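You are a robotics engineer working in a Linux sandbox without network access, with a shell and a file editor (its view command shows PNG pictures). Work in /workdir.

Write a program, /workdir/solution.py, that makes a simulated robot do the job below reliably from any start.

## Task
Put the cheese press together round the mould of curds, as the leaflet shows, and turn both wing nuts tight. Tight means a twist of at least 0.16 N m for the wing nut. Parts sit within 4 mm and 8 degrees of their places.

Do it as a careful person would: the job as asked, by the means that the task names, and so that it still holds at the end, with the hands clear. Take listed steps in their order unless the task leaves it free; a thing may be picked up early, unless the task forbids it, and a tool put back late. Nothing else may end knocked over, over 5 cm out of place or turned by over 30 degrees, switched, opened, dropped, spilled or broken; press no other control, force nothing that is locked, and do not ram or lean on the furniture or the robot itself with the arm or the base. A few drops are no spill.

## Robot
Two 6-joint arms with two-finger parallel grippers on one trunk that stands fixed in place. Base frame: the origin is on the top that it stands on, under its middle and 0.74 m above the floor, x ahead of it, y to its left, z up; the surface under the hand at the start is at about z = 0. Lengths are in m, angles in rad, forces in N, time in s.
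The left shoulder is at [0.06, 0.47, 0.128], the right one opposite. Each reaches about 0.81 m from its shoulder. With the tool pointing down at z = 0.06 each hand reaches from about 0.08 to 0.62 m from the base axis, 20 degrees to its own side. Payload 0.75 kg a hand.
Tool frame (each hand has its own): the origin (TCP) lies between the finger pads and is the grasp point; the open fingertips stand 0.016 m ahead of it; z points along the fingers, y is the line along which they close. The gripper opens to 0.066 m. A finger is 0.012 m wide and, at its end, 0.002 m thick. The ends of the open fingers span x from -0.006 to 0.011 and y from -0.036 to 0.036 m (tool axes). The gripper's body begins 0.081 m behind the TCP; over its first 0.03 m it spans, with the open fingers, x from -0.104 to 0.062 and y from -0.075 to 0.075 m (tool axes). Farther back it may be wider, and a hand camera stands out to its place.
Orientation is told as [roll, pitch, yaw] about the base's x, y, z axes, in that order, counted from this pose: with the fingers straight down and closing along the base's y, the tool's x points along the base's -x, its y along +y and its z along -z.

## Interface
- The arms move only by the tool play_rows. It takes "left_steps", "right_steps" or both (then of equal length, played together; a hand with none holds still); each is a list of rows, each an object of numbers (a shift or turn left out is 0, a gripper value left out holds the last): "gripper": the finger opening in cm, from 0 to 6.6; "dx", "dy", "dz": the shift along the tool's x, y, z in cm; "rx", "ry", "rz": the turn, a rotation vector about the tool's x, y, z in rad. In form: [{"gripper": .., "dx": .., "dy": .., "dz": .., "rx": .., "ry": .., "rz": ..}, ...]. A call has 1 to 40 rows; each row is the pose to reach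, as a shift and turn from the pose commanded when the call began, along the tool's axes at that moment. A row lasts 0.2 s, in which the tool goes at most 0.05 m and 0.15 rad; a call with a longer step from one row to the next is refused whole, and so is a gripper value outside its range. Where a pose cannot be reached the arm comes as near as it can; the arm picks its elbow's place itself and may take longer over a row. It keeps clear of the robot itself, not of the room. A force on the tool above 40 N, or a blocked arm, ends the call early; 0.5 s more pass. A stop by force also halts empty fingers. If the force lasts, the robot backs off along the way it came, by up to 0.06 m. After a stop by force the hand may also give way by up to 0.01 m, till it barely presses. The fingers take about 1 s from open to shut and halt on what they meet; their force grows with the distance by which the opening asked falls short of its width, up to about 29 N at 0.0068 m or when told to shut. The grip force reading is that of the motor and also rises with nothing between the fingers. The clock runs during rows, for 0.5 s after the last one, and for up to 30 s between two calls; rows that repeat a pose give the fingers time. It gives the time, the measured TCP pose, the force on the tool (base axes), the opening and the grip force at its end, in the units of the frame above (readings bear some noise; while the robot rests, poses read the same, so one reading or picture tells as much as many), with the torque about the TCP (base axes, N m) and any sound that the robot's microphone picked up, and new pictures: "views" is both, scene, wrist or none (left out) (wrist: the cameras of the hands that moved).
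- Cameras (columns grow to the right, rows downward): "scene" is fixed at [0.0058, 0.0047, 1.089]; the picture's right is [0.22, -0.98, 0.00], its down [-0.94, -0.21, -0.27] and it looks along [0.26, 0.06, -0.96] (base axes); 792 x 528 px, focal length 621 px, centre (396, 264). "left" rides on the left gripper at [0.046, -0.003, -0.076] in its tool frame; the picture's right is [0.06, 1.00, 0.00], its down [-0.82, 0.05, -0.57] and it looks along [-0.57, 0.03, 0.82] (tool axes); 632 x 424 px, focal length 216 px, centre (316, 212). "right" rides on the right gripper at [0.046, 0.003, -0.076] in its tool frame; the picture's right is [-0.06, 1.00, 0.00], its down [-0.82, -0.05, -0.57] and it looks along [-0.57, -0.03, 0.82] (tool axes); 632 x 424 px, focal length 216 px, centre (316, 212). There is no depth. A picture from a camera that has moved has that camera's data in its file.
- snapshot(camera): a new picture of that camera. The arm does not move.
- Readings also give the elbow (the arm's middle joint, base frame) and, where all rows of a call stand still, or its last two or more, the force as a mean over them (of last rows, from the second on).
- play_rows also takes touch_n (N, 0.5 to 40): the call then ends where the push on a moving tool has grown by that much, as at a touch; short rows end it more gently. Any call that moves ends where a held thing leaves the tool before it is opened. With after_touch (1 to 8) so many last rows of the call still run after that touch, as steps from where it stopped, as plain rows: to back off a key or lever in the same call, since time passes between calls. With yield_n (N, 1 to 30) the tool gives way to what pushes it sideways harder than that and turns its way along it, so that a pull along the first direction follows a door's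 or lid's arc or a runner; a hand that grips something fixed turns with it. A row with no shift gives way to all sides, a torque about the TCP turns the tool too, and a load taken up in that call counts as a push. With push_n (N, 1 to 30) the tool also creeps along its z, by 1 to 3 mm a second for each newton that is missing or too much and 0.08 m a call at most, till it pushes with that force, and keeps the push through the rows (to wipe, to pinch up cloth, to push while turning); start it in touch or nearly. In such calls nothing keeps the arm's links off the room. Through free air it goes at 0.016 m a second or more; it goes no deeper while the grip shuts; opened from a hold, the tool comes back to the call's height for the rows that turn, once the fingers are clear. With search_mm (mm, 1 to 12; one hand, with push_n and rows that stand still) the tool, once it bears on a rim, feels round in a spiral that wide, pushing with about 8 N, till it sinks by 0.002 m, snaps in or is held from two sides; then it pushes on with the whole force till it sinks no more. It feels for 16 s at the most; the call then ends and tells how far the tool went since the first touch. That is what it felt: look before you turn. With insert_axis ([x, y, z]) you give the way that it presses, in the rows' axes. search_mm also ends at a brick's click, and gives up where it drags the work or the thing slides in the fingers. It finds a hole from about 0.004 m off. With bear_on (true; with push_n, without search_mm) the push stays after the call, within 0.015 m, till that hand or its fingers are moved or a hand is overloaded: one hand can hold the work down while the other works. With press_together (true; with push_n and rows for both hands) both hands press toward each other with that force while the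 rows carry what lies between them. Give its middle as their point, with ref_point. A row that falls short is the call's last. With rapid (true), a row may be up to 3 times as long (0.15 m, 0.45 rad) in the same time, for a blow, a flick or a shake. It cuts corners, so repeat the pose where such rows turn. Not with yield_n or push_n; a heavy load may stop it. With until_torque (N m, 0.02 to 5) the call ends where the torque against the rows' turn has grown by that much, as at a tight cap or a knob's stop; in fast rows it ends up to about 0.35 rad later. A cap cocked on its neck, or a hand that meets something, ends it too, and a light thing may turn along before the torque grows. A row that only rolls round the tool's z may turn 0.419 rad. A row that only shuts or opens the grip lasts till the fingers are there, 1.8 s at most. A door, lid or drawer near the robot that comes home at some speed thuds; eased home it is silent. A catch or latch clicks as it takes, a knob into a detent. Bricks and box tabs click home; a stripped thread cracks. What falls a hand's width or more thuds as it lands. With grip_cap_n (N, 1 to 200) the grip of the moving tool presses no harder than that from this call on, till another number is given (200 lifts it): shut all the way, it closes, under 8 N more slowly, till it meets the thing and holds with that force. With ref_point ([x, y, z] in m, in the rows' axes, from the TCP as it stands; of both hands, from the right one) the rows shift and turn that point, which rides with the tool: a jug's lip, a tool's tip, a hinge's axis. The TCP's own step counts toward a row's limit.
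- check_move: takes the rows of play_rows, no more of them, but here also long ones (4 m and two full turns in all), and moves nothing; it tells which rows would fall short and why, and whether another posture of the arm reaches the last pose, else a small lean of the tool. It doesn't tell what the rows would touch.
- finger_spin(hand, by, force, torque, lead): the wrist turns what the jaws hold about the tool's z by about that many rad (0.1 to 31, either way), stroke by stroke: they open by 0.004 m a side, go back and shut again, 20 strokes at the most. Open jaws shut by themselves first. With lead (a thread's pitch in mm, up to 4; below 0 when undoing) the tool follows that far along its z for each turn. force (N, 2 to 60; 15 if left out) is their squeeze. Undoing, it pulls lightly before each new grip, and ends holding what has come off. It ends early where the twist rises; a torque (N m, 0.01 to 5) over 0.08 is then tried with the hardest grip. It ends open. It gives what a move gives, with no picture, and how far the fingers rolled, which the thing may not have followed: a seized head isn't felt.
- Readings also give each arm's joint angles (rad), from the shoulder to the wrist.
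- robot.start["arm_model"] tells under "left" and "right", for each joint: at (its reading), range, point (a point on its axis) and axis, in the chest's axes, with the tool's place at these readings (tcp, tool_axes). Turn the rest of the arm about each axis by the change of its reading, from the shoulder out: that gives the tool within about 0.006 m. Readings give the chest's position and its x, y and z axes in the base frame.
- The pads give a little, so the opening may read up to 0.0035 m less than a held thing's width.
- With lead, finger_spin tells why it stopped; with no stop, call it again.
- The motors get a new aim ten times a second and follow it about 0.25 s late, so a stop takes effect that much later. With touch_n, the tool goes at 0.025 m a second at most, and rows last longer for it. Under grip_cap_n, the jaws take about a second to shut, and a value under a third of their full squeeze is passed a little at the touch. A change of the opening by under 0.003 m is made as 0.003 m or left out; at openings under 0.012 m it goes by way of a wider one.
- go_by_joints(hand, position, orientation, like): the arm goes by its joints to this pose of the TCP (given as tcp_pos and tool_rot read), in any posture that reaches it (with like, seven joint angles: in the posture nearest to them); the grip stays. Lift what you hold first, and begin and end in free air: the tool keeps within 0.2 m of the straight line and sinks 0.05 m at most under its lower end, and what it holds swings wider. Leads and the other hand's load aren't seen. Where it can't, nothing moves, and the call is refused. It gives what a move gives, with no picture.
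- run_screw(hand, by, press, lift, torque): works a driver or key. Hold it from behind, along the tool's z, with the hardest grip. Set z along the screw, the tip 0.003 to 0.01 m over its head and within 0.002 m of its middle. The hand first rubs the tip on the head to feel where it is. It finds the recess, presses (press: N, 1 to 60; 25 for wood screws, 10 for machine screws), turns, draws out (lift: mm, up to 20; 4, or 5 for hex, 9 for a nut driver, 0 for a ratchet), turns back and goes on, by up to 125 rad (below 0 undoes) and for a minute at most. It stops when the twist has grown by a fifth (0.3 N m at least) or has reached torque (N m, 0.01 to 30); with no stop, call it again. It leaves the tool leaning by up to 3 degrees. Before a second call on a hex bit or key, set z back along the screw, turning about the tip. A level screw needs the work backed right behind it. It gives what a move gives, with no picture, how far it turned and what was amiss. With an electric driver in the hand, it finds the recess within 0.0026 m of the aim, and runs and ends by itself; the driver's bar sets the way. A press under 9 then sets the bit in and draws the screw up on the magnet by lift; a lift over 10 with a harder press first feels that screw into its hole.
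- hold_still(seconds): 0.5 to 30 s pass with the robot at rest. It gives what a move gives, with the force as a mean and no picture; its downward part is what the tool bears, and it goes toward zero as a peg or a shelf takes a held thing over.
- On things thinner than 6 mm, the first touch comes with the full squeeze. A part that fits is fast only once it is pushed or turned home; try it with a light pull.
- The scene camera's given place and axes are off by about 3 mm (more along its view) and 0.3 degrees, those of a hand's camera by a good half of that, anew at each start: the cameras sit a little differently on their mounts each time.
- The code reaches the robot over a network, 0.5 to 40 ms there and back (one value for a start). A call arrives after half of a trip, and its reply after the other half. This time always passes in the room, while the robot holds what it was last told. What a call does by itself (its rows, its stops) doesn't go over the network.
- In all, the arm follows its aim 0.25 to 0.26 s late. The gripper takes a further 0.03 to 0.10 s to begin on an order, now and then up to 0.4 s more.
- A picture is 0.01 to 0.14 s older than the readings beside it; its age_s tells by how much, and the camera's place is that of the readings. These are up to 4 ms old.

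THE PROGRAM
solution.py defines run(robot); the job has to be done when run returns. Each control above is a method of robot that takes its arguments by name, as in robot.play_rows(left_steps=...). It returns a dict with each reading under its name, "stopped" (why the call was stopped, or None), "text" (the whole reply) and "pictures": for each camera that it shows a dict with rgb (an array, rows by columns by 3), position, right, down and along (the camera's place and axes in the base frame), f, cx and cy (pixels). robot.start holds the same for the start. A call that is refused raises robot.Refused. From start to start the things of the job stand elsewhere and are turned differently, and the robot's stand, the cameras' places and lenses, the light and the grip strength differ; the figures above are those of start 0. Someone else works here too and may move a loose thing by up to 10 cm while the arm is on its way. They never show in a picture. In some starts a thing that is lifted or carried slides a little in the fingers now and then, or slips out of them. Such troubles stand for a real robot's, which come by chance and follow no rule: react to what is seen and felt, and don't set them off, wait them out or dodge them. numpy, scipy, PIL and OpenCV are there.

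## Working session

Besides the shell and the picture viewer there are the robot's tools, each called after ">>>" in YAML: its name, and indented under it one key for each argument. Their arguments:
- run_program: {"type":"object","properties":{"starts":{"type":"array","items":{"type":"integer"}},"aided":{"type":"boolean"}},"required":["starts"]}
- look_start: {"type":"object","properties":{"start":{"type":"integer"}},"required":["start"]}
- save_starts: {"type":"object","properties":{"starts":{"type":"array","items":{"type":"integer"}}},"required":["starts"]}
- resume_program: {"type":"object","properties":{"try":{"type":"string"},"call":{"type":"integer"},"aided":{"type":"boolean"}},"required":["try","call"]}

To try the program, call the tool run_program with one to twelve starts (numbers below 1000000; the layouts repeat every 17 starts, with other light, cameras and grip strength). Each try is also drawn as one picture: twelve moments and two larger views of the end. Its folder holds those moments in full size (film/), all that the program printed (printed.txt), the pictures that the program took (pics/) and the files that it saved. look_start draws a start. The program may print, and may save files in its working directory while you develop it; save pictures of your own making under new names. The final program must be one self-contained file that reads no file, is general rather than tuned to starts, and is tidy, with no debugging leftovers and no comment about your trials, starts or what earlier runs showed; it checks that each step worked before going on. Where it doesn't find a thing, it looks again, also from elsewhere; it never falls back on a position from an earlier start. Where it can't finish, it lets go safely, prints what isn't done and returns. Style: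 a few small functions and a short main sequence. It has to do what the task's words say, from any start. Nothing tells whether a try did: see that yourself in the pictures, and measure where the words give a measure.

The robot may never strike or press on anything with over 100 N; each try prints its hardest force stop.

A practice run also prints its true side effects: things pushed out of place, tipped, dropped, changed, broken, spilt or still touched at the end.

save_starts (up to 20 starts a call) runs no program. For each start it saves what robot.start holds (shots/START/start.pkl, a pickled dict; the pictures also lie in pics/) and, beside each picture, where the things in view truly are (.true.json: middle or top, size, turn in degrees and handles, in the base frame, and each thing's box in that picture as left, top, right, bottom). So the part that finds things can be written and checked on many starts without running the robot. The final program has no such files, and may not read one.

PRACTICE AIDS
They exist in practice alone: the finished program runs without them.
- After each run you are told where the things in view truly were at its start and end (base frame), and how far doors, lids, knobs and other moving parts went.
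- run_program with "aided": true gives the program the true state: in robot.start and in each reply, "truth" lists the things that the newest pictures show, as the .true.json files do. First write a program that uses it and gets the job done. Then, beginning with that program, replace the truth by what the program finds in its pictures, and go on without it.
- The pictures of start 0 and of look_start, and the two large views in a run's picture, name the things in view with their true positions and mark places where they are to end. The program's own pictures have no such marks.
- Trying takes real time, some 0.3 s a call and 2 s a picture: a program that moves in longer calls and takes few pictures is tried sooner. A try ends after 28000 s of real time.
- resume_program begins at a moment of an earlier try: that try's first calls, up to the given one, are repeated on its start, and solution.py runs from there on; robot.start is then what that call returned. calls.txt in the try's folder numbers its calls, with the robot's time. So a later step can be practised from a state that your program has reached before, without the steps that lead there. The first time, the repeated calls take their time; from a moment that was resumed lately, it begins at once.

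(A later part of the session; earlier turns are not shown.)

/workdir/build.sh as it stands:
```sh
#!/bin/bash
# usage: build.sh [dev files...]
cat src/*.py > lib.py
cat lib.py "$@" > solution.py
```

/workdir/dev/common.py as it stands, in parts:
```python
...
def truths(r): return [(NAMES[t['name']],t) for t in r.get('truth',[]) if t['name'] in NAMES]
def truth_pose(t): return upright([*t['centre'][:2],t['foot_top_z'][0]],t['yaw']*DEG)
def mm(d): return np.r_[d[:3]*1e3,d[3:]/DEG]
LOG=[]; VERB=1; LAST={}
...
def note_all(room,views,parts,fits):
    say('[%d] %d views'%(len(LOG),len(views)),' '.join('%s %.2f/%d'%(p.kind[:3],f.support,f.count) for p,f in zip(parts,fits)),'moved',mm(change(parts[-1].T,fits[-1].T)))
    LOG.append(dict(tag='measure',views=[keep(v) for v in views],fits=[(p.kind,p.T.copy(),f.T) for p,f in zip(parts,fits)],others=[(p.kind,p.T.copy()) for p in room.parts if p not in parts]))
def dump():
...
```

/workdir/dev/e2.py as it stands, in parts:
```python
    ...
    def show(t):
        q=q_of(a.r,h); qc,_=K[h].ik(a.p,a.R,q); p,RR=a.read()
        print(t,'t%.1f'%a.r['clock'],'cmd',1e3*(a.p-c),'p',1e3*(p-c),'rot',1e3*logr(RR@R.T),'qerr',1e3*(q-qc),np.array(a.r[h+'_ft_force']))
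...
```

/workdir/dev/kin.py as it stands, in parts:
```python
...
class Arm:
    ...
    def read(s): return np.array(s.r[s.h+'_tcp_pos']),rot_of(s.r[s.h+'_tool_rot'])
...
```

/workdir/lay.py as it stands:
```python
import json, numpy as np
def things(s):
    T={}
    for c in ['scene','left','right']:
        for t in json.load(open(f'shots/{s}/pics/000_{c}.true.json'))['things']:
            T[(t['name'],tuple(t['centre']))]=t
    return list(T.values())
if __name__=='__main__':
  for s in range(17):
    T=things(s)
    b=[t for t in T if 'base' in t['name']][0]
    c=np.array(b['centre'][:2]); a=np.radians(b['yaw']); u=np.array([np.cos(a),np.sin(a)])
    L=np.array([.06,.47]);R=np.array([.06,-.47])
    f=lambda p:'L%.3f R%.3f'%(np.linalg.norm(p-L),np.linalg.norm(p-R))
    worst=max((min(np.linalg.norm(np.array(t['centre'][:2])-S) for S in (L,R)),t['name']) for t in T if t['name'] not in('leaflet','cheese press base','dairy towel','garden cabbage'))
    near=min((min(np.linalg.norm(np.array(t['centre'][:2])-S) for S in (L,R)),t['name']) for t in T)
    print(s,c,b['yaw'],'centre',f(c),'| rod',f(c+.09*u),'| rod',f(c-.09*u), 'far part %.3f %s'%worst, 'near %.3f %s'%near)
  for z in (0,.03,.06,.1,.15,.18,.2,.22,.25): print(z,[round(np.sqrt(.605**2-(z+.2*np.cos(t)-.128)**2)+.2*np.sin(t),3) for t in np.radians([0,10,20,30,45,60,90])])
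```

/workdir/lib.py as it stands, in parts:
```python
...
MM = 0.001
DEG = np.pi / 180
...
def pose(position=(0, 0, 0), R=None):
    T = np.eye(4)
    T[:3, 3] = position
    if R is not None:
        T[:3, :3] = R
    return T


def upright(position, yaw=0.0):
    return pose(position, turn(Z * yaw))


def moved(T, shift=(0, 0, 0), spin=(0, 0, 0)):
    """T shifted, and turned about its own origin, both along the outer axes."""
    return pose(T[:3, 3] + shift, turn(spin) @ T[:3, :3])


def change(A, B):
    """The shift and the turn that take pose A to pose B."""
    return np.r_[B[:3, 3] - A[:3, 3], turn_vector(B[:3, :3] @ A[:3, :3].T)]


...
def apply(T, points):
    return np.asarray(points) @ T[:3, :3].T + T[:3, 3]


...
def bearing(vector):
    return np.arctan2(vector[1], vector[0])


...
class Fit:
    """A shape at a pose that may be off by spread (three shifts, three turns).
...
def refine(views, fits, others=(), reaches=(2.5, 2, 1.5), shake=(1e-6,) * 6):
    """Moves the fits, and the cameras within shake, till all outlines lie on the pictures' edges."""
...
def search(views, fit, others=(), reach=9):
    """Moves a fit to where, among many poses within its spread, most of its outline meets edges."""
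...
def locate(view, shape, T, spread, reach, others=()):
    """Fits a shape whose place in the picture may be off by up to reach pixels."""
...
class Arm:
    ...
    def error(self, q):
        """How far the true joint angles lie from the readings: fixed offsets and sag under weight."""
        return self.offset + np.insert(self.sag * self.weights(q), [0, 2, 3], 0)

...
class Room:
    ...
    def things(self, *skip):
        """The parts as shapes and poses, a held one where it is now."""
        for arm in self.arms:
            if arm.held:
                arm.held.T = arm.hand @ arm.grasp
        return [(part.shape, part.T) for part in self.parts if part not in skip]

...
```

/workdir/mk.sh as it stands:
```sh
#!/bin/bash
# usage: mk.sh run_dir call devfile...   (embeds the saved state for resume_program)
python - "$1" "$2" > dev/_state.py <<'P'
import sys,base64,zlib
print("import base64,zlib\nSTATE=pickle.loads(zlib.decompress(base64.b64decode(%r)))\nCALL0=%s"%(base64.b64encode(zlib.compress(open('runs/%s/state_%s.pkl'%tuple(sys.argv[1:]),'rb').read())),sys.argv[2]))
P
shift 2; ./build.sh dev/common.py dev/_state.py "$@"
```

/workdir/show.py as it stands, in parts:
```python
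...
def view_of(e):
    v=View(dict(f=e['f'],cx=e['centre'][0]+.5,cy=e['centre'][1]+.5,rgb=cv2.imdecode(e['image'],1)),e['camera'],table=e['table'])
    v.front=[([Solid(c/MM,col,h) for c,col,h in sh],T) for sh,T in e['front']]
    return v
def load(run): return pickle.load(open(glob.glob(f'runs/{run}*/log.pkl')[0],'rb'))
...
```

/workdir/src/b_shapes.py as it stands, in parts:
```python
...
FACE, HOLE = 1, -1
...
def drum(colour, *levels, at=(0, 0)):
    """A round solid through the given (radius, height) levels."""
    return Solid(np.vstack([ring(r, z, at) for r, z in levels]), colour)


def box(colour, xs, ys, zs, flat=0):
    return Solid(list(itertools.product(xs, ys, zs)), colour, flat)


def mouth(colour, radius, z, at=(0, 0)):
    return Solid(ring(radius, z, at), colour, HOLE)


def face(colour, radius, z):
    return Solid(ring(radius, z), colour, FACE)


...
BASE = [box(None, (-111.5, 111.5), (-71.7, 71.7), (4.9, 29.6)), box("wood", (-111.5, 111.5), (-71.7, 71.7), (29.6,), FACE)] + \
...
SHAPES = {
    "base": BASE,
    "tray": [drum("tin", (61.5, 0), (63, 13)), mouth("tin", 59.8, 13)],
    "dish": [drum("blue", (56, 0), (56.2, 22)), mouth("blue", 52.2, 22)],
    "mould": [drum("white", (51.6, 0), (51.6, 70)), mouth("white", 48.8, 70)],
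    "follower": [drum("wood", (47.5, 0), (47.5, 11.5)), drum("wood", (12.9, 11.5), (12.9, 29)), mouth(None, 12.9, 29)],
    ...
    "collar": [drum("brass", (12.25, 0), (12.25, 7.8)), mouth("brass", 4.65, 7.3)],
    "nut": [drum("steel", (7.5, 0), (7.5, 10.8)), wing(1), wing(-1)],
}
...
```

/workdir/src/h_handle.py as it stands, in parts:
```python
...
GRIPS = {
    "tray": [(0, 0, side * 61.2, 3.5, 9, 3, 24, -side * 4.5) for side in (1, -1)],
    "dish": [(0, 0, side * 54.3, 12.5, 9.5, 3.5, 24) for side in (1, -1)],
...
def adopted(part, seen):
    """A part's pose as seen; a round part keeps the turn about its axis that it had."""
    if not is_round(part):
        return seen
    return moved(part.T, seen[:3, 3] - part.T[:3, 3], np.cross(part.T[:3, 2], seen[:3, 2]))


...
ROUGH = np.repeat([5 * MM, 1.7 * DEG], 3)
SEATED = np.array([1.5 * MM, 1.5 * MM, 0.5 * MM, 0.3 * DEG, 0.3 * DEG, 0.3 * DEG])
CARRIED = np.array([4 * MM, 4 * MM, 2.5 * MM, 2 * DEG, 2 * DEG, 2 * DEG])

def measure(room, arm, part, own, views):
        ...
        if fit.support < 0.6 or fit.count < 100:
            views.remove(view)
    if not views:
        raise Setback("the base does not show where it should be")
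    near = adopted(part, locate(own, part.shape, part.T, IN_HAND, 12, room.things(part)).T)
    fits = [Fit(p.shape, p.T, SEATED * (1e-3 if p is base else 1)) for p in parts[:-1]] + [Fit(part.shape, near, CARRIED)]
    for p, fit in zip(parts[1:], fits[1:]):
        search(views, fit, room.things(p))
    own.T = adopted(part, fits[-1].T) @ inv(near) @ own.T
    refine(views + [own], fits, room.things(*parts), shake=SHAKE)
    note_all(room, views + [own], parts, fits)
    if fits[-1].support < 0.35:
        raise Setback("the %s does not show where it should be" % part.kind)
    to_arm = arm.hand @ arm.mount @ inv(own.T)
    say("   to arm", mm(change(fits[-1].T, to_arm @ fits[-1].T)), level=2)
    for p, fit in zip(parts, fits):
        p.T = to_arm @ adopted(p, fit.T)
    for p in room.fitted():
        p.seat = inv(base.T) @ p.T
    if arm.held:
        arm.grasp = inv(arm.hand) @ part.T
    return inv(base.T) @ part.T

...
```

View /workdir/v/s.png

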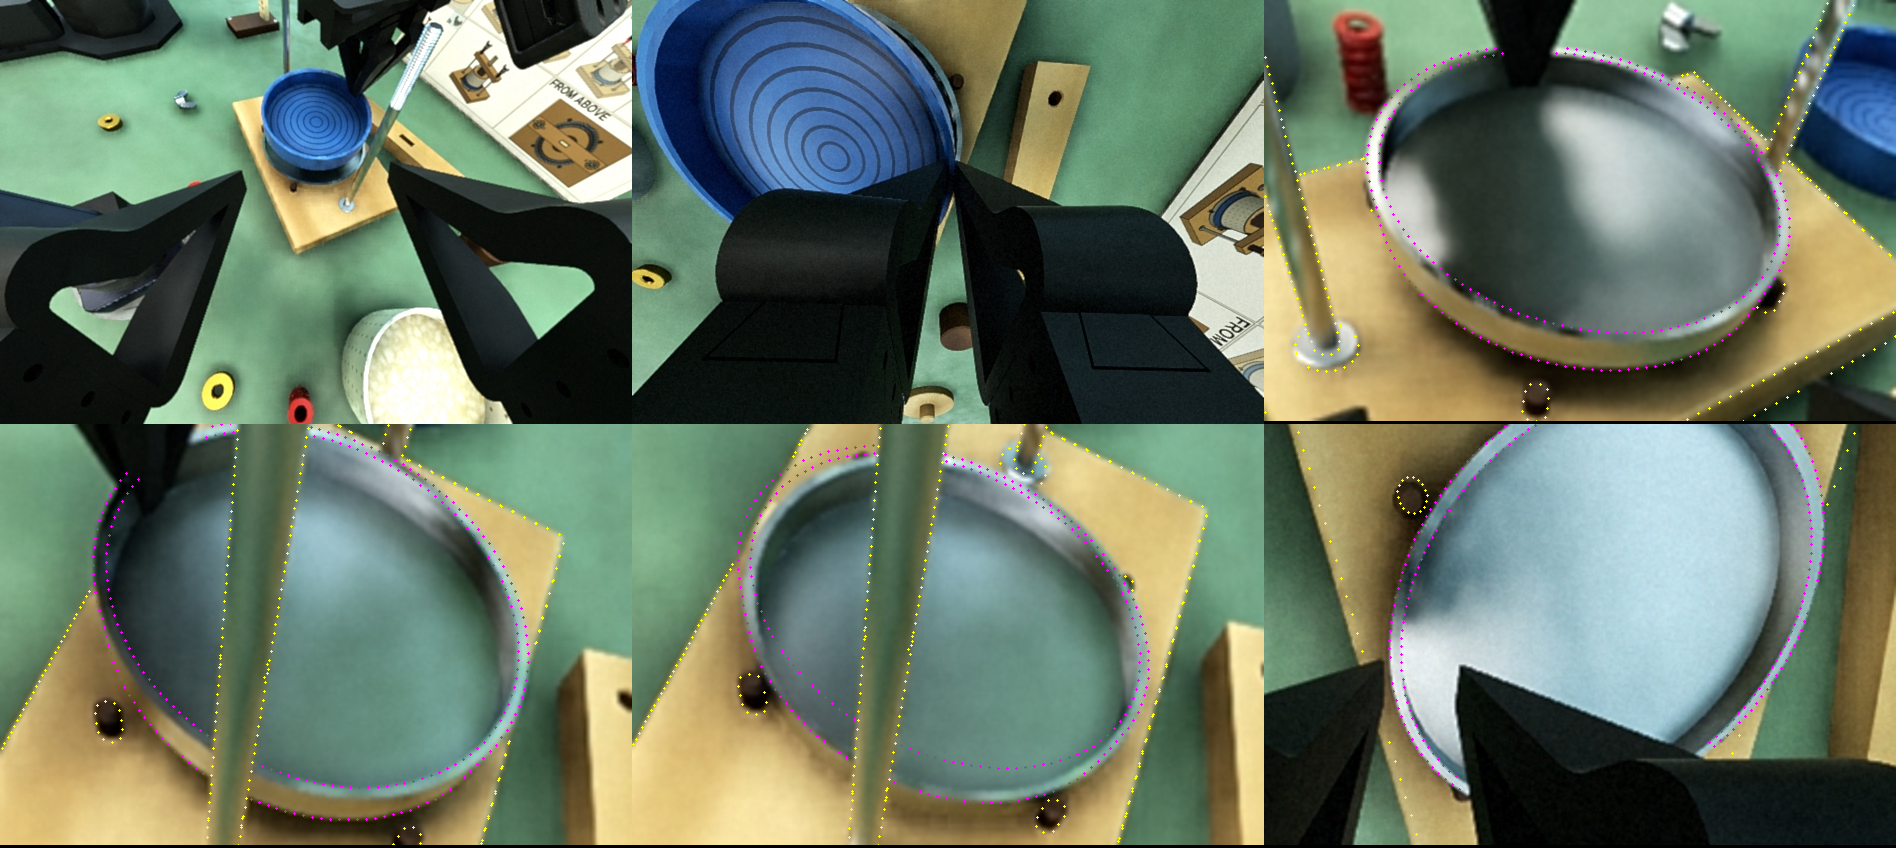

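```bash
cd /workdir && python - <<'E'
s=open('src/b_shapes.py').read()
a=s.index('    "tray": ['); b=s.index('    "nut": [')
s=s[:a]+'''    "tray": [drum(None, (61.5, 0), (63, 13)), face("tin", 63, 13), mouth("tin", 59.8, 13)],
    "dish": [drum("blue", (56, 0), (56.2, 22)), face("blue", 56.2, 22), mouth("blue", 52.2, 22)],
    "mould": [drum("white", (51.6, 0), (51.6, 70)), face("white", 51.6, 70), mouth("white", 48.8, 70)],
    "follower": [drum("wood", (47.5, 0), (47.5, 11.5)), face("wood", 47.5, 11.5),
                 drum("wood", (12.9, 11.5), (12.9, 29)), face("wood", 12.9, 29)],
    "block": [drum("dark wood", (24, 0), (24, 33.5)), face("dark wood", 24, 33.5)],
    "bar": [box("wood", (-108, 108), (-18, 18), (0, 20)), box("wood", (-108, 108), (-18, 18), (20,), FACE),
            box("wood", (-12.7, 12.7), (-4.7, 4.7), (20,), HOLE), mouth("wood", 4.7, 20, (88, 0)), mouth("wood", 4.7, 20, (-88, 0))],
    "gauge": [box("cream", (-12, 12), (-4.1, 4.1), (0, 68))],
    "spring": [drum("red", (9.45, 0), (9.45, 30)), mouth("red", 4.85, 30)],
    "collar": [drum(None, (12.25, 0), (12.25, 7.8)), face("brass", 12.25, 7.8), mouth("brass", 4.65, 7.8)],
'''+s[b:]
open('src/b_shapes.py','w').write(s)
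s=open('src/h_handle.py').read()
s=s.replace("    own.T = adopted(part, fits[-1].T) @ inv(near) @ own.T\n","    own.T = moved(own.T, change(near, fits[-1].T)[:3])\n")
s=s.replace("""    to_arm = arm.hand @ arm.mount @ inv(own.T)
""","""    point, error = fits[-1].T[:3, 3], arm.hand @ arm.mount @ inv(own.T)
    to_arm = upright(apply(error, point), bearing(error[:, 0])) @ pose(-point)
""")
s=s.replace("CARRIED = np.array([4 * MM, 4 * MM, 2.5 * MM, 2 * DEG, 2 * DEG, 2 * DEG])","CARRIED = np.array([4 * MM, 4 * MM, 2.5 * MM, 1.5 * DEG, 1.5 * DEG, 1.5 * DEG])")
open('src/h_handle.py','w').write(s)
E
./build.sh; cat > an32.py <<'E'
from show import *
import time
rng=np.random.default_rng(1); ims=[]
# run, entry, truth x y z
C=[('015',1,-4.2,1.5,67.5),('015',2,1,.1,46),('015',3,1,.1,30),('015',4,1,.1,30),('014',2,-2.6,-3.3,42),('014',4,-.1,1,30),('014',7,0,0,48),('014',9,-.6,-3.1,33),('014',12,.6,-5,57.5),('014',14,-1.6,-3.2,38),('014',17,.7,-6,110),('014',19,.2,-2,86)]
for run,i,*tr in C:
    e=load(run)[i]; V=[view_of(ve) for ve in e['views']]; own=V.pop(); B=e['fits'][0][2]; kind=e['fits'][-1][0]
    P=B@upright(np.array(tr)*MM); things=[(SHAPES[k],T) for k,G,T in e['fits'][:-1]]; oth=[(SHAPES[k],T) for k,T in e['others']]; W=[]
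    for v in V:
        f=locate(v,BASE,B,ROUGH,12,oth+things[1:]+[(SHAPES[kind],P)]); v.T=B@inv(f.T)@v.T
        if f.support>.6 and f.count>100: W.append(v)
    R=[]
    for k in range(5):
        d=rng.normal(size=6)*CARRIED*.7; f=Fit(SHAPES[kind],moved(P,d[:3],d[3:]),CARRIED); search(W,f,oth+things); refine(W,[f],oth+things)
        Q=inv(B)@f.T; R.append([f.support,*(Q[:3,3]*1e3-tr),*Q[:2,2]/DEG])
    R=np.array(R); print(run,i,kind,len(W),'median',np.median(R,0),'sd',R.std(0))
E
python an32.py
```

```text
015 1 tray 1 median [ 0.56 -0.93 -2.73 -1.28  0.55  0.32] sd [0.02 2.09 1.3  1.34 0.44 0.43]
015 2 tray 2 median [ 0.73  0.03  0.23  1.07 -0.43  1.5 ] sd [0.   0.01 0.   0.   0.01 0.01]
015 3 tray 1 median [ 0.65 -0.91 -0.31  0.38 -0.01 -0.14] sd [0.01 0.02 0.01 0.02 0.   0.02]
015 4 tray 1 median [ 0.76 -0.41 -0.03  0.42 -0.18  0.15] sd [0.   0.01 0.01 0.   0.01 0.01]
014 2 tray 2 median [ 0.63  0.6  -0.23  0.53  0.06  0.46] sd [0.03 0.58 0.35 0.46 0.41 0.3 ]
014 4 tray 1 median [ 0.69  0.71 -0.5   0.95 -0.14  0.15] sd [0.   0.   0.01 0.01 0.   0.  ]
014 7 dish 1 median [ 0.77  1.63 -0.84  1.61 -3.36  6.42] sd [0.01 0.01 0.01 0.02 0.03 0.01]
014 9 dish 1 median [ 0.74  1.07  0.98  1.72 -0.1  -0.12] sd [0.01 0.03 0.03 0.04 0.04 0.05]
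014 12 mould 1 median [ 0.82 -0.07  1.38  1.73  0.39 -0.85] sd [0.   0.   0.01 0.   0.   0.  ]
014 14 mould 1 median [ 0.84 -0.51  0.92  2.5   0.09  0.25] sd [0.   0.01 0.01 0.01 0.   0.  ]
014 17 follower 1 median [ 0.74 -0.69  0.81  1.38  0.9  -0.89] sd [0.01 0.04 0.04 0.05 0.02 0.04]
014 19 follower 1 median [ 0.89 -0.22  1.27  2.05 -0.67  1.13] sd [0.12 1.68 1.57 0.63 2.19 2.49]
```

```bash
cd /workdir && python - <<'E'
from lay import things
print({t['name']:(t['size'],t['foot_top_z']) for t in things(14)})
s=open('dev/common.py').read()
s=s.replace("    LOG.append(dict(tag='measure',","    LOG.append(dict(tag='measure',truth=sum((truths(r) for r in room.robot.shots[::-1][:2]),[]),")
open('dev/common.py','w').write(s)
E
./mk.sh 010_start14 53 dev/e7.py && python -c "import solution"
```

```text
{'cheese press base': ([0.224, 0.144, 0.199], [0.0, 0.199]), 'drip tray': ([0.126, 0.126, 0.013], [0.0, 0.013]), 'draining dish': ([0.113, 0.113, 0.022], [0.0, 0.022]), 'curd mould': ([0.104, 0.104, 0.07], [0.0, 0.07]), 'wooden follower': ([0.096, 0.096, 0.03], [0.0, 0.03]), 'pusher block': ([0.048, 0.048, 0.034], [0.0, 0.034]), 'pressure bar': ([0.216, 0.036, 0.02], [0.0, 0.02]), 'pressure gauge': ([0.024, 0.008, 0.068], [0.002, 0.07]), 'press spring': ([0.019, 0.019, 0.03], [0.0, 0.03]), 'brass collar': ([0.025, 0.025, 0.008], [0.0, 0.008]), 'wing nut': ([0.04, 0.016, 0.022], [0.0, 0.016]), 'leaflet': ([0.42, 0.193, 0.265], [0.0, 0.265]), 'dairy towel': ([0.158, 0.164, 0.017], [-0.001, 0.017])}
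```

>>> resume_program:
  try: "010_start14"
  call: 53
  aided: true

```text
start 14: the program crashed; ended at 654 s after 432 calls; force stops 0; side effects: none; picture: runs/016_start14/film.png
truly, at the start (base frame, m): cheese press base middle [0.205, 0.041, 0.1], turned -97.0 degrees; drip tray middle [0.373, 0.204, 0.007], turned -91.0 degrees; draining dish middle [0.202, 0.266, 0.011], turned -88.0 degrees; curd mould middle [0.146, -0.204, 0.035], turned -7.0 degrees; wooden follower middle [0.308, -0.406, 0.015], turned -114.0 degrees; pusher block middle [0.315, -0.169, 0.017], turned -9.0 degrees; pressure bar middle [0.339, -0.002, 0.01], turned -83.0 degrees; pressure gauge middle [0.305, 0.375, 0.036], turned -90.0 degrees; press spring middle [0.061, 0.053, 0.015], turned 67.0 degrees; brass collar middle [-0.001, 0.223, 0.004], turned 152.0 degrees; press spring middle [0.058, -0.172, 0.015], turned -69.0 degrees; brass collar middle [0.006, -0.127, 0.004], turned -168.0 degrees; wing nut middle [0.096, 0.22, 0.008], turned 95.0 degrees; wing nut middle [0.196, -0.367, 0.008], turned -16.0 degrees; leaflet middle [0.593, -0.007, 0.133], turned -90.0 degrees; dairy towel middle [0.58, -0.37, 0.008], turned -82.0 degrees
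truly, at the end (base frame, m): cheese press base middle [0.205, 0.041, 0.1], turned -97.0 degrees; drip tray middle [0.205, 0.041, 0.037], turned -172.0 degrees; draining dish middle [0.204, 0.04, 0.044], turned -108.0 degrees; curd mould middle [0.204, 0.039, 0.073], turned 3.0 degrees; wooden follower middle [0.203, 0.04, 0.101], turned -67.0 degrees; pusher block middle [0.203, 0.041, 0.115], turned 3.0 degrees; pressure bar middle [0.207, 0.054, 0.166], turned 82.0 degrees; pressure gauge middle [0.305, 0.375, 0.036], turned -90.0 degrees; press spring middle [0.061, 0.053, 0.015], turned 67.0 degrees; brass collar middle [-0.001, 0.223, 0.004], turned 152.0 degrees; press spring middle [0.058, -0.172, 0.015], turned -69.0 degrees; brass collar middle [0.006, -0.127, 0.004], turned -168.0 degrees; wing nut middle [0.096, 0.22, 0.008], turned 95.0 degrees; wing nut middle [0.196, -0.367, 0.008], turned -16.0 degrees; leaflet middle [0.593, -0.007, 0.133], turned -90.0 degrees
 0.3 127.6  -1.5  -2.3 -90. ] true [  8.1  -0.  124.  160.  -89. ]
[24] 3 views bas 0.84/986 tra 0.69/433 dis 0.51/228 mou 0.68/657 fol 0.24/130 blo 0.65/400 moved [ 0.01  2.84 -2.67  1.41  0.04  0.21]
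   believed [  5.5  -3.6 116.4   1.4   0.2 -89.3] true [  5.5  -3.4 115.  151.  -88. ]
settled [-0.22  0.63  0.52]
entered [  7.7   -3.13 113.  ]
[25] 2 views bas 0.76/648 tra 0.65/316 dis 0.50/184 mou 0.55/509 fol 0.87/79 blo 0.71/287 moved [-2.41  1.36 -1.97  5.59 -0.94  2.3 ]
   believed [  5.5  -5.8 109.7   5.5  -0.1 -89.3] true [  5.3  -2.4 108.  149.  -88. ]
[26] 2 views bas 0.84/694 tra 0.75/249 dis 0.54/131 mou 0.53/710 fol 0.26/45 blo 0.37/277 moved [ 1.52  2.51 -7.36 -0.69 -1.15 -0.41]
   believed [  2.8  -4.6 102.4   4.9  -1.4 -89.4] true [  3.3  -2.6  98.  132.  -80. ]
== checkpoint block call 413
## bar left cost 4.59 pick [-22.   0.   0.] put [154.  -0.   0.] cpu 0.2
[27] pick bar: moved [-8.65 -2.67  0.93  0.23 -0.12  0.79] sup 0.60 n 155
at grasp [ 1.74 -0.2   0.84 -0.23 -0.21 -0.02]
gap 0.0353 0.036000000000000004
lifted, gap 0.0353 force [ 0.2 -0.1 -5.7]
[28] 2 views bas 0.92/483 tra 0.80/136 dis 0.65/76 mou 0.70/221 fol 0.00/0 blo 0.66/61 bar 0.43/389 moved [-1.37 -3.54  1.41 -3.84  1.1   0.85]
   believed [  1.6  -3.5 235.3  -3.6   0.1   0.9] true [-60.3  -1.4 224.  259.    1. ]
[29] 3 views bas 0.90/712 tra 0.79/147 dis 0.51/121 mou 0.86/328 fol 0.00/0 blo 0.72/84 bar 0.46/607 moved [ 3.89 -0.95  1.03 -0.29 -0.44  0.91]
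   believed [  0.6   4.  206.2  -0.1  -0.2   0.5] true [-60.8   2.6 205.  225.    0. ]
settled [ 1.16 -0.15 -0.23]
entered [ -0.43   0.85 195.46]
[30] 2 views bas 0.80/312 tra 0.55/25 dis 0.56/46 mou 0.49/343 fol 0.00/0 blo 0.29/56 bar 0.41/267 moved [-1.06  2.66 -9.93  1.49 -1.21 -2.13]
   believed [ -1.1  -0.9 152.2   0.8  -1.3  -2.4] true [-54.5   0.4 127.  257.   -1. ]
[31] 2 views bas 0.80/365 tra 0.57/22 dis 0.54/54 mou 0.55/359 fol 0.00/0 blo 0.47/27 bar 0.60/466 moved [ 3.91 13.22 -1.74 12.11 -0.07 -0.56]
   believed [-14.7   1.5 150.5  12.7  -0.   -3.2] true [-13.1   0.4 100.  231.   -1. ]
== checkpoint bar call 485
Traceback (most recent call last):
  File "solution.py", line 1205, in run
    cost,arm,grip,start,end,part=P[0]
                                 ~^^^
IndexError: list index out of range
```

```bash
cd /workdir && head -84 runs/016_start14/printed.txt | grep -v "^gap\|^lifted\|checkp" | cut -c1-150 | sed 's/moved.*//;s/  */ /g' | head -72; grep -A7 "pick bar" runs/016_start14/printed.txt | head -1;  python show.py 016 3 27 28 24
```

```text
## tray left cost 1.93 pick [18. 4. 0.] put [-34. 4. 0.] cpu 0.9
[0] pick tray: 
at grasp [ 0.29 -0.22 0.26 0.12 -0.26 0.58]
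[1] 2 views bas 0.86/461 tra 0.72/619 
 believed [ -1.4 -3.6 64.7 0.3 0.4 -75.3] true [ -1.6 -3.2 62. 79. -76. ]
[2] 3 views bas 0.87/898 tra 0.75/941 
 believed [ -1.6 -0.1 43.2 0.4 0.5 -74. ] true [ 0. 0. 42. 57. -74.]
settled [-0.48 -1.08 -0.95]
entered [ 0.07 -0.08 33.42]
[3] 2 views bas 0.87/496 tra 0.80/556 
 believed [ -0.6 -0.4 30.3 -0.2 0.2 -74.6] true [ 0. 0. 30. 43. -75.]
[4] 2 views bas 0.90/565 tra 0.87/734 
 believed [ -0.3 0.9 30.8 -0.3 -0. -74.6] true [ -0.1 1. 30. 43. -74. ]
## dish left cost 2.16 pick [-21. 0. 0.] put [-35. 0. -0.] cpu 0.8
[5] pick dish: 
at grasp [ 1.74 -2.39 1.46 -0.64 -0.28 -0.11]
[6] 2 views bas 0.93/479 tra 0.86/313 dis 0.77/667 
 believed [ -4.1 0.2 72.9 0.3 -0.1 -15.3] true [ -4.1 0.5 72. 95. -11. ]
[7] 3 views bas 0.88/932 tra 0.84/482 dis 0.78/930 
 believed [ -1.3 -0.7 47.4 0.3 -0. -14.6] true [ -0.9 -1.1 46. 69. -10. ]
settled [-0.87 1.51 0.64]
entered [-1.07 -0.3 38.81]
[8] 2 views bas 0.84/490 tra 0.61/285 dis 0.89/492 
 believed [ 0.5 0.5 33.8 0.1 -0.7 -15.1] true [ 0. 0. 33. 56. -11.]
[9] 2 views bas 0.86/574 tra 0.75/409 dis 0.90/602 
 believed [ 0.2 -1.4 33.4 0.1 -0.7 -15.1] true [ -0.9 -1.1 33. 55. -11. ]
## mould right cost 2.41 pick [-14. 0. 12.] put [ 4. 0. 12.] cpu 0.9
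[10] pick mould: 
at grasp [-0.23 2.17 1.89 0.63 -0.32 -0.02]
[11] 2 views bas 0.89/501 tra 0.81/320 dis 0.83/109 mou 0.78/665 
 believed [ 5.2 -6.4 77.6 -1. 2.5 -74.6] true [ 4.7 -5.5 74. 148. -79. ]
[12] 3 views bas 0.87/940 tra 0.85/467 dis 0.73/301 mou 0.77/916 
 believed [ 0.9 -0.1 59.1 -0.7 -0.3 -75.1] true [ 0.1 -1. 56. 128. -80. ]
settled [0.51 0.13 0.41]
entered [-0.04 -0.35 50.65]
[13] 2 views bas 0.85/500 tra 0.66/293 dis 0.69/196 mou 0.78/518 
 believed [ -2.4 -0.9 39.6 -0.5 -0.3 -74.8] true [ -1. -0.1 38. 109. -80. ]
[14] 2 views bas 0.87/509 tra 0.84/180 dis 0.56/184 mou 0.80/620 
 believed [ -1.9 -0.7 39.4 -0.1 0.2 -74.8] true [ -1. -0.1 38. 108. -80. ]
## follower right cost 2.72 pick [-8. 0. 12.] put [-21. -0. 12.] cpu 0.3
[15] pick follower: 
at grasp [ 3.27 1.33 1.45 0.29 -0.78 -0.28]
[16] 2 views bas 0.93/491 tra 0.83/270 dis 0.60/169 mou 0.81/326 fol 0.83/552 
 believed [ -3.1 1.5 143.5 0.1 -0.2 30.1] true [ -2. -0.2 141. 173. 30. ]
[17] 3 views bas 0.93/869 tra 0.88/470 dis 0.74/285 mou 0.79/354 fol 0.82/686 
 believed [ 1.2 -2.4 113. 0.6 -1.1 29.8] true [ 1.4 -2.9 111. 143. 30. ]
settled [ 0.23 -0.17 0.62]
entered [ -0.32 -1.31 103.55]
[18] 2 views bas 0.64/423 tra 0.37/351 dis 0.43/165 mou 0.28/474 fol 0.63/195 
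 believed [ 1. -6.5 86.1 2.5 -0.5 29.7] true [ -0.9 -1.1 86. 116. 30. ]
[19] 2 views bas 0.79/523 tra 0.57/356 dis 0.49/128 mou 0.46/604 fol 0.83/246 
 believed [ 8.2 -1.8 85. 1.9 -2.7 29.7] true [ -0.9 -1.1 86. 116. 30. ]
## block right cost 2.67 pick [ 1. 0. 12.] put [-21. 0. 12.] cpu 0.4
[20] pick block: 
at grasp [ 0.38 -0.42 0.46 0.2 0.14 0.37]
[21] 2 views bas 0.67/584 tra 0.52/291 dis 0.58/113 mou 0.53/562 fol 0.33/189 blo 0.64/293 
 believed [ 5.5 -8.1 153.4 -2.2 1.1 -89.4] true [ 0.5 -4. 154. 189. -89. ]
[22] 3 views bas 0.87/836 tra 0.83/364 dis 0.62/180 mou 0.65/656 fol 0.28/94 blo 0.67/419 
 believed [ 4.2 1.2 127.6 2. -0.3 -89.9] true [ 3.8 1.5 126. 164. -89. ]
settled [0.13 0.36 0.12]
[23] 2 views bas 0.71/479 tra 0.49/136 dis 0.49/131 mou 0.49/457 fol 0.42/10 blo 0.60/321 
 believed [ 11.5 0.3 127.6 -1.5 -2.3 -90. ] true [ 8.1 -0. 124. 160. -89. ]
[24] 3 views bas 0.84/986 tra 0.69/433 dis 0.51/228 mou 0.68/657 fol 0.24/130 blo 0.65/400 
 believed [ 5.5 -3.6 116.4 1.4 0.2 -89.3] true [ 5.5 -3.4 115. 151. -88. ]
settled [-0.22 0.63 0.52]
entered [ 7.7 -3.13 113. ]
[25] 2 views bas 0.76/648 tra 0.65/316 dis 0.50/184 mou 0.55/509 fol 0.87/79 blo 0.71/287 
 believed [ 5.5 -5.8 109.7 5.5 -0.1 -89.3] true [ 5.3 -2.4 108. 149. -88. ]
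[26] 2 views bas 0.84/694 tra 0.75/249 dis 0.54/131 mou 0.53/710 fol 0.26/45 blo 0.37/277 
 believed [ 2.8 -4.6 102.4 4.9 -1.4 -89.4] true [ 3.3 -2.6 98. 132. -80. ]
[27] pick bar: moved [-8.65 -2.67  0.93  0.23 -0.12  0.79] sup 0.60 n 155
```

View /workdir/v/s.png

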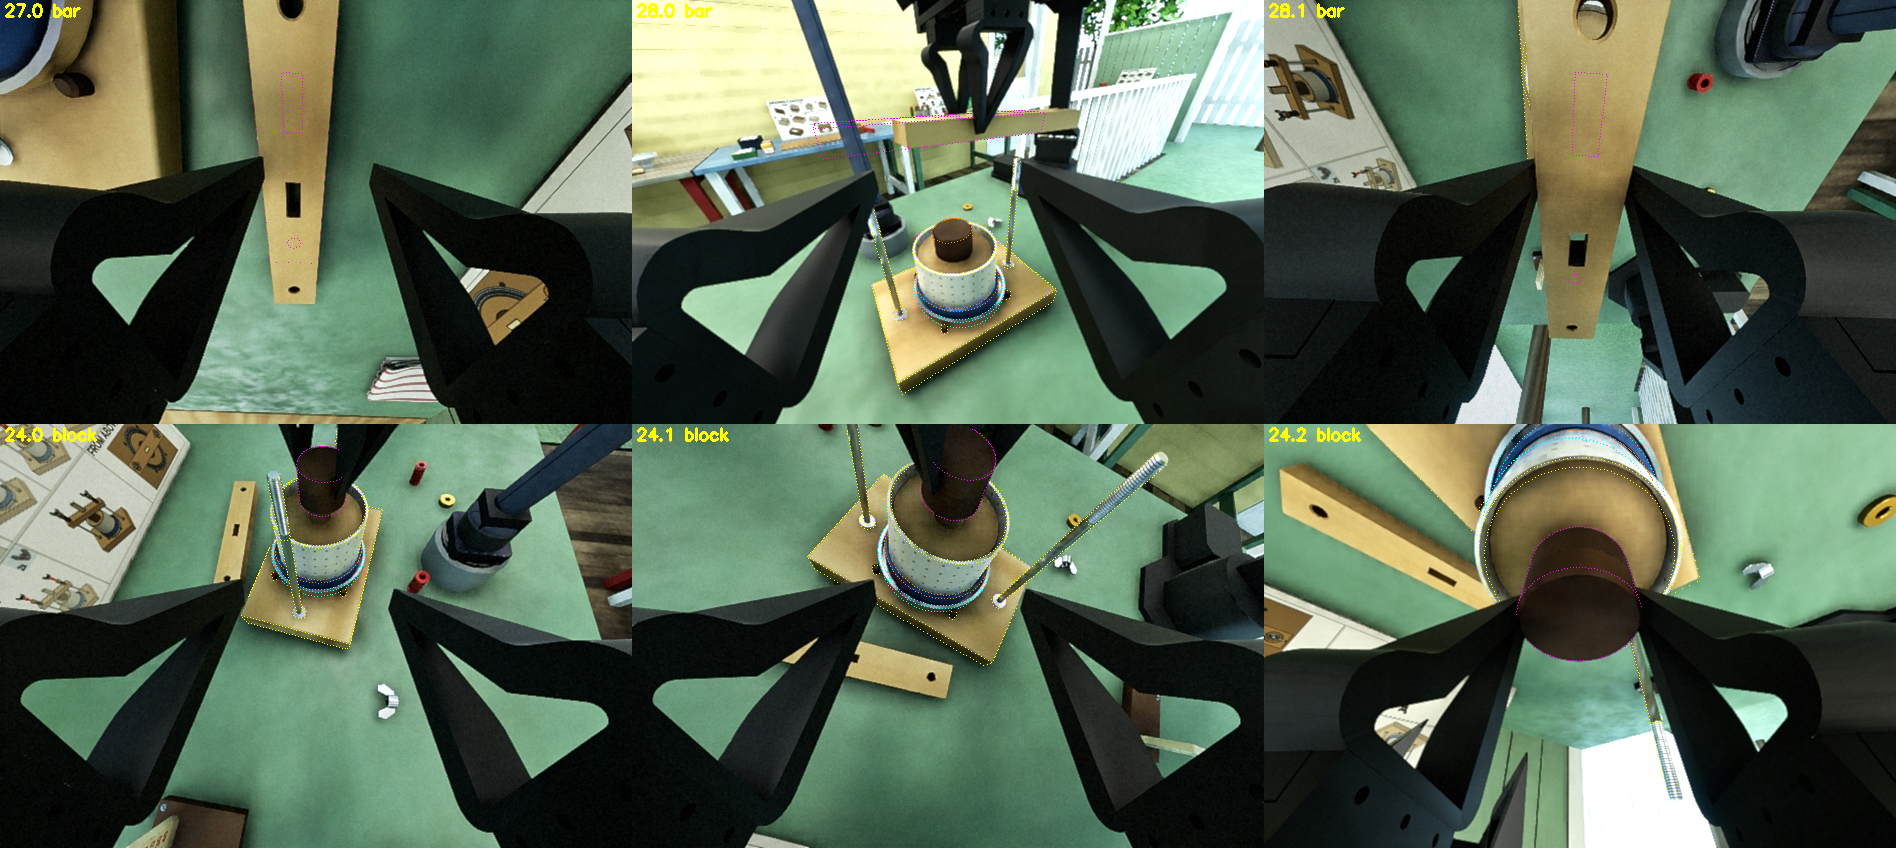

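>>> save_starts:
  starts: [17,18,19,20,21,22,23,24,25,26,27,28,29,30,31,32,33]

```text
shots/17: start.pkl, pics/000_scene.true.json, pics/000_right.true.json, pics/000_left.true.json
shots/18: start.pkl, pics/000_scene.true.json, pics/000_right.true.json, pics/000_left.true.json
shots/19: start.pkl, pics/000_scene.true.json, pics/000_right.true.json, pics/000_left.true.json
shots/20: start.pkl, pics/000_scene.true.json, pics/000_right.true.json, pics/000_left.true.json
shots/21: start.pkl, pics/000_scene.true.json, pics/000_right.true.json, pics/000_left.true.json
shots/22: start.pkl, pics/000_scene.true.json, pics/000_right.true.json, pics/000_left.true.json
shots/23: start.pkl, pics/000_scene.true.json, pics/000_right.true.json, pics/000_left.true.json
shots/24: start.pkl, pics/000_scene.true.json, pics/000_right.true.json, pics/000_left.true.json
shots/25: start.pkl, pics/000_scene.true.json, pics/000_right.true.json, pics/000_left.true.json
shots/26: start.pkl, pics/000_scene.true.json, pics/000_right.true.json, pics/000_left.true.json
shots/27: start.pkl, pics/000_scene.true.json, pics/000_right.true.json, pics/000_left.true.json
shots/28: start.pkl, pics/000_scene.true.json, pics/000_right.true.json, pics/000_left.true.json
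shots/29: start.pkl, pics/000_scene.true.json, pics/000_right.true.json, pics/000_left.true.json
shots/30: start.pkl, pics/000_scene.true.json, pics/000_right.true.json, pics/000_left.true.json
shots/31: start.pkl, pics/000_scene.true.json, pics/000_right.true.json, pics/000_left.true.json
shots/32: start.pkl, pics/000_scene.true.json, pics/000_right.true.json, pics/000_left.true.json
shots/33: start.pkl, pics/000_scene.true.json, pics/000_right.true.json, pics/000_left.true.json
```

```bash
cd /workdir
cat lay.py sheet.py; python - <<'E'
import cv2,numpy as np
ims=[cv2.resize(cv2.imread(f'/workdir/shots/{s}/pics/000_scene.png'),(480,320),interpolation=cv2.INTER_AREA) for s in (1,4,6,8,9,10,12,13,15,16,2,7)]
cv2.imwrite('/workdir/v/s.png',np.vstack([np.hstack(ims[i:i+4]) for i in range(0,12,4)]))
E
```

```text
import json, numpy as np
def things(s):
    T={}
    for c in ['scene','left','right']:
        for t in json.load(open(f'shots/{s}/pics/000_{c}.true.json'))['things']:
            T[(t['name'],tuple(t['centre']))]=t
    return list(T.values())
if __name__=='__main__':
  for s in range(17):
    T=things(s)
    b=[t for t in T if 'base' in t['name']][0]
    c=np.array(b['centre'][:2]); a=np.radians(b['yaw']); u=np.array([np.cos(a),np.sin(a)])
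    L=np.array([.06,.47]);R=np.array([.06,-.47])
    f=lambda p:'L%.3f R%.3f'%(np.linalg.norm(p-L),np.linalg.norm(p-R))
    worst=max((min(np.linalg.norm(np.array(t['centre'][:2])-S) for S in (L,R)),t['name']) for t in T if t['name'] not in('leaflet','cheese press base','dairy towel','garden cabbage'))
    near=min((min(np.linalg.norm(np.array(t['centre'][:2])-S) for S in (L,R)),t['name']) for t in T)
    print(s,c,b['yaw'],'centre',f(c),'| rod',f(c+.09*u),'| rod',f(c-.09*u), 'far part %.3f %s'%worst, 'near %.3f %s'%near)
  for z in (0,.03,.06,.1,.15,.18,.2,.22,.25): print(z,[round(np.sqrt(.605**2-(z+.2*np.cos(t)-.128)**2)+.2*np.sin(t),3) for t in np.radians([0,10,20,30,45,60,90])])
from PIL import Image, ImageDraw
import numpy as np
def sheet(ims,path,cols=4,labels=None):
    ims=[Image.fromarray(i) if isinstance(i,np.ndarray) else i for i in ims]
    w=max(i.size[0] for i in ims);h=max(i.size[1] for i in ims)
    S=Image.new('RGB',(w*min(cols,len(ims)),h*((len(ims)+cols-1)//cols)))
    for k,i in enumerate(ims):
        S.paste(i,((k%cols)*w,(k//cols)*h))
        if labels: ImageDraw.Draw(S).text(((k%cols)*w+3,(k//cols)*h+3),str(labels[k]),fill=(255,255,0))
    S.save(path)
def crop(rgb,box,z):
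    im=Image.fromarray(rgb).crop(box); return im.resize((int(im.size[0]*z),int(im.size[1]*z)),Image.BICUBIC)
```

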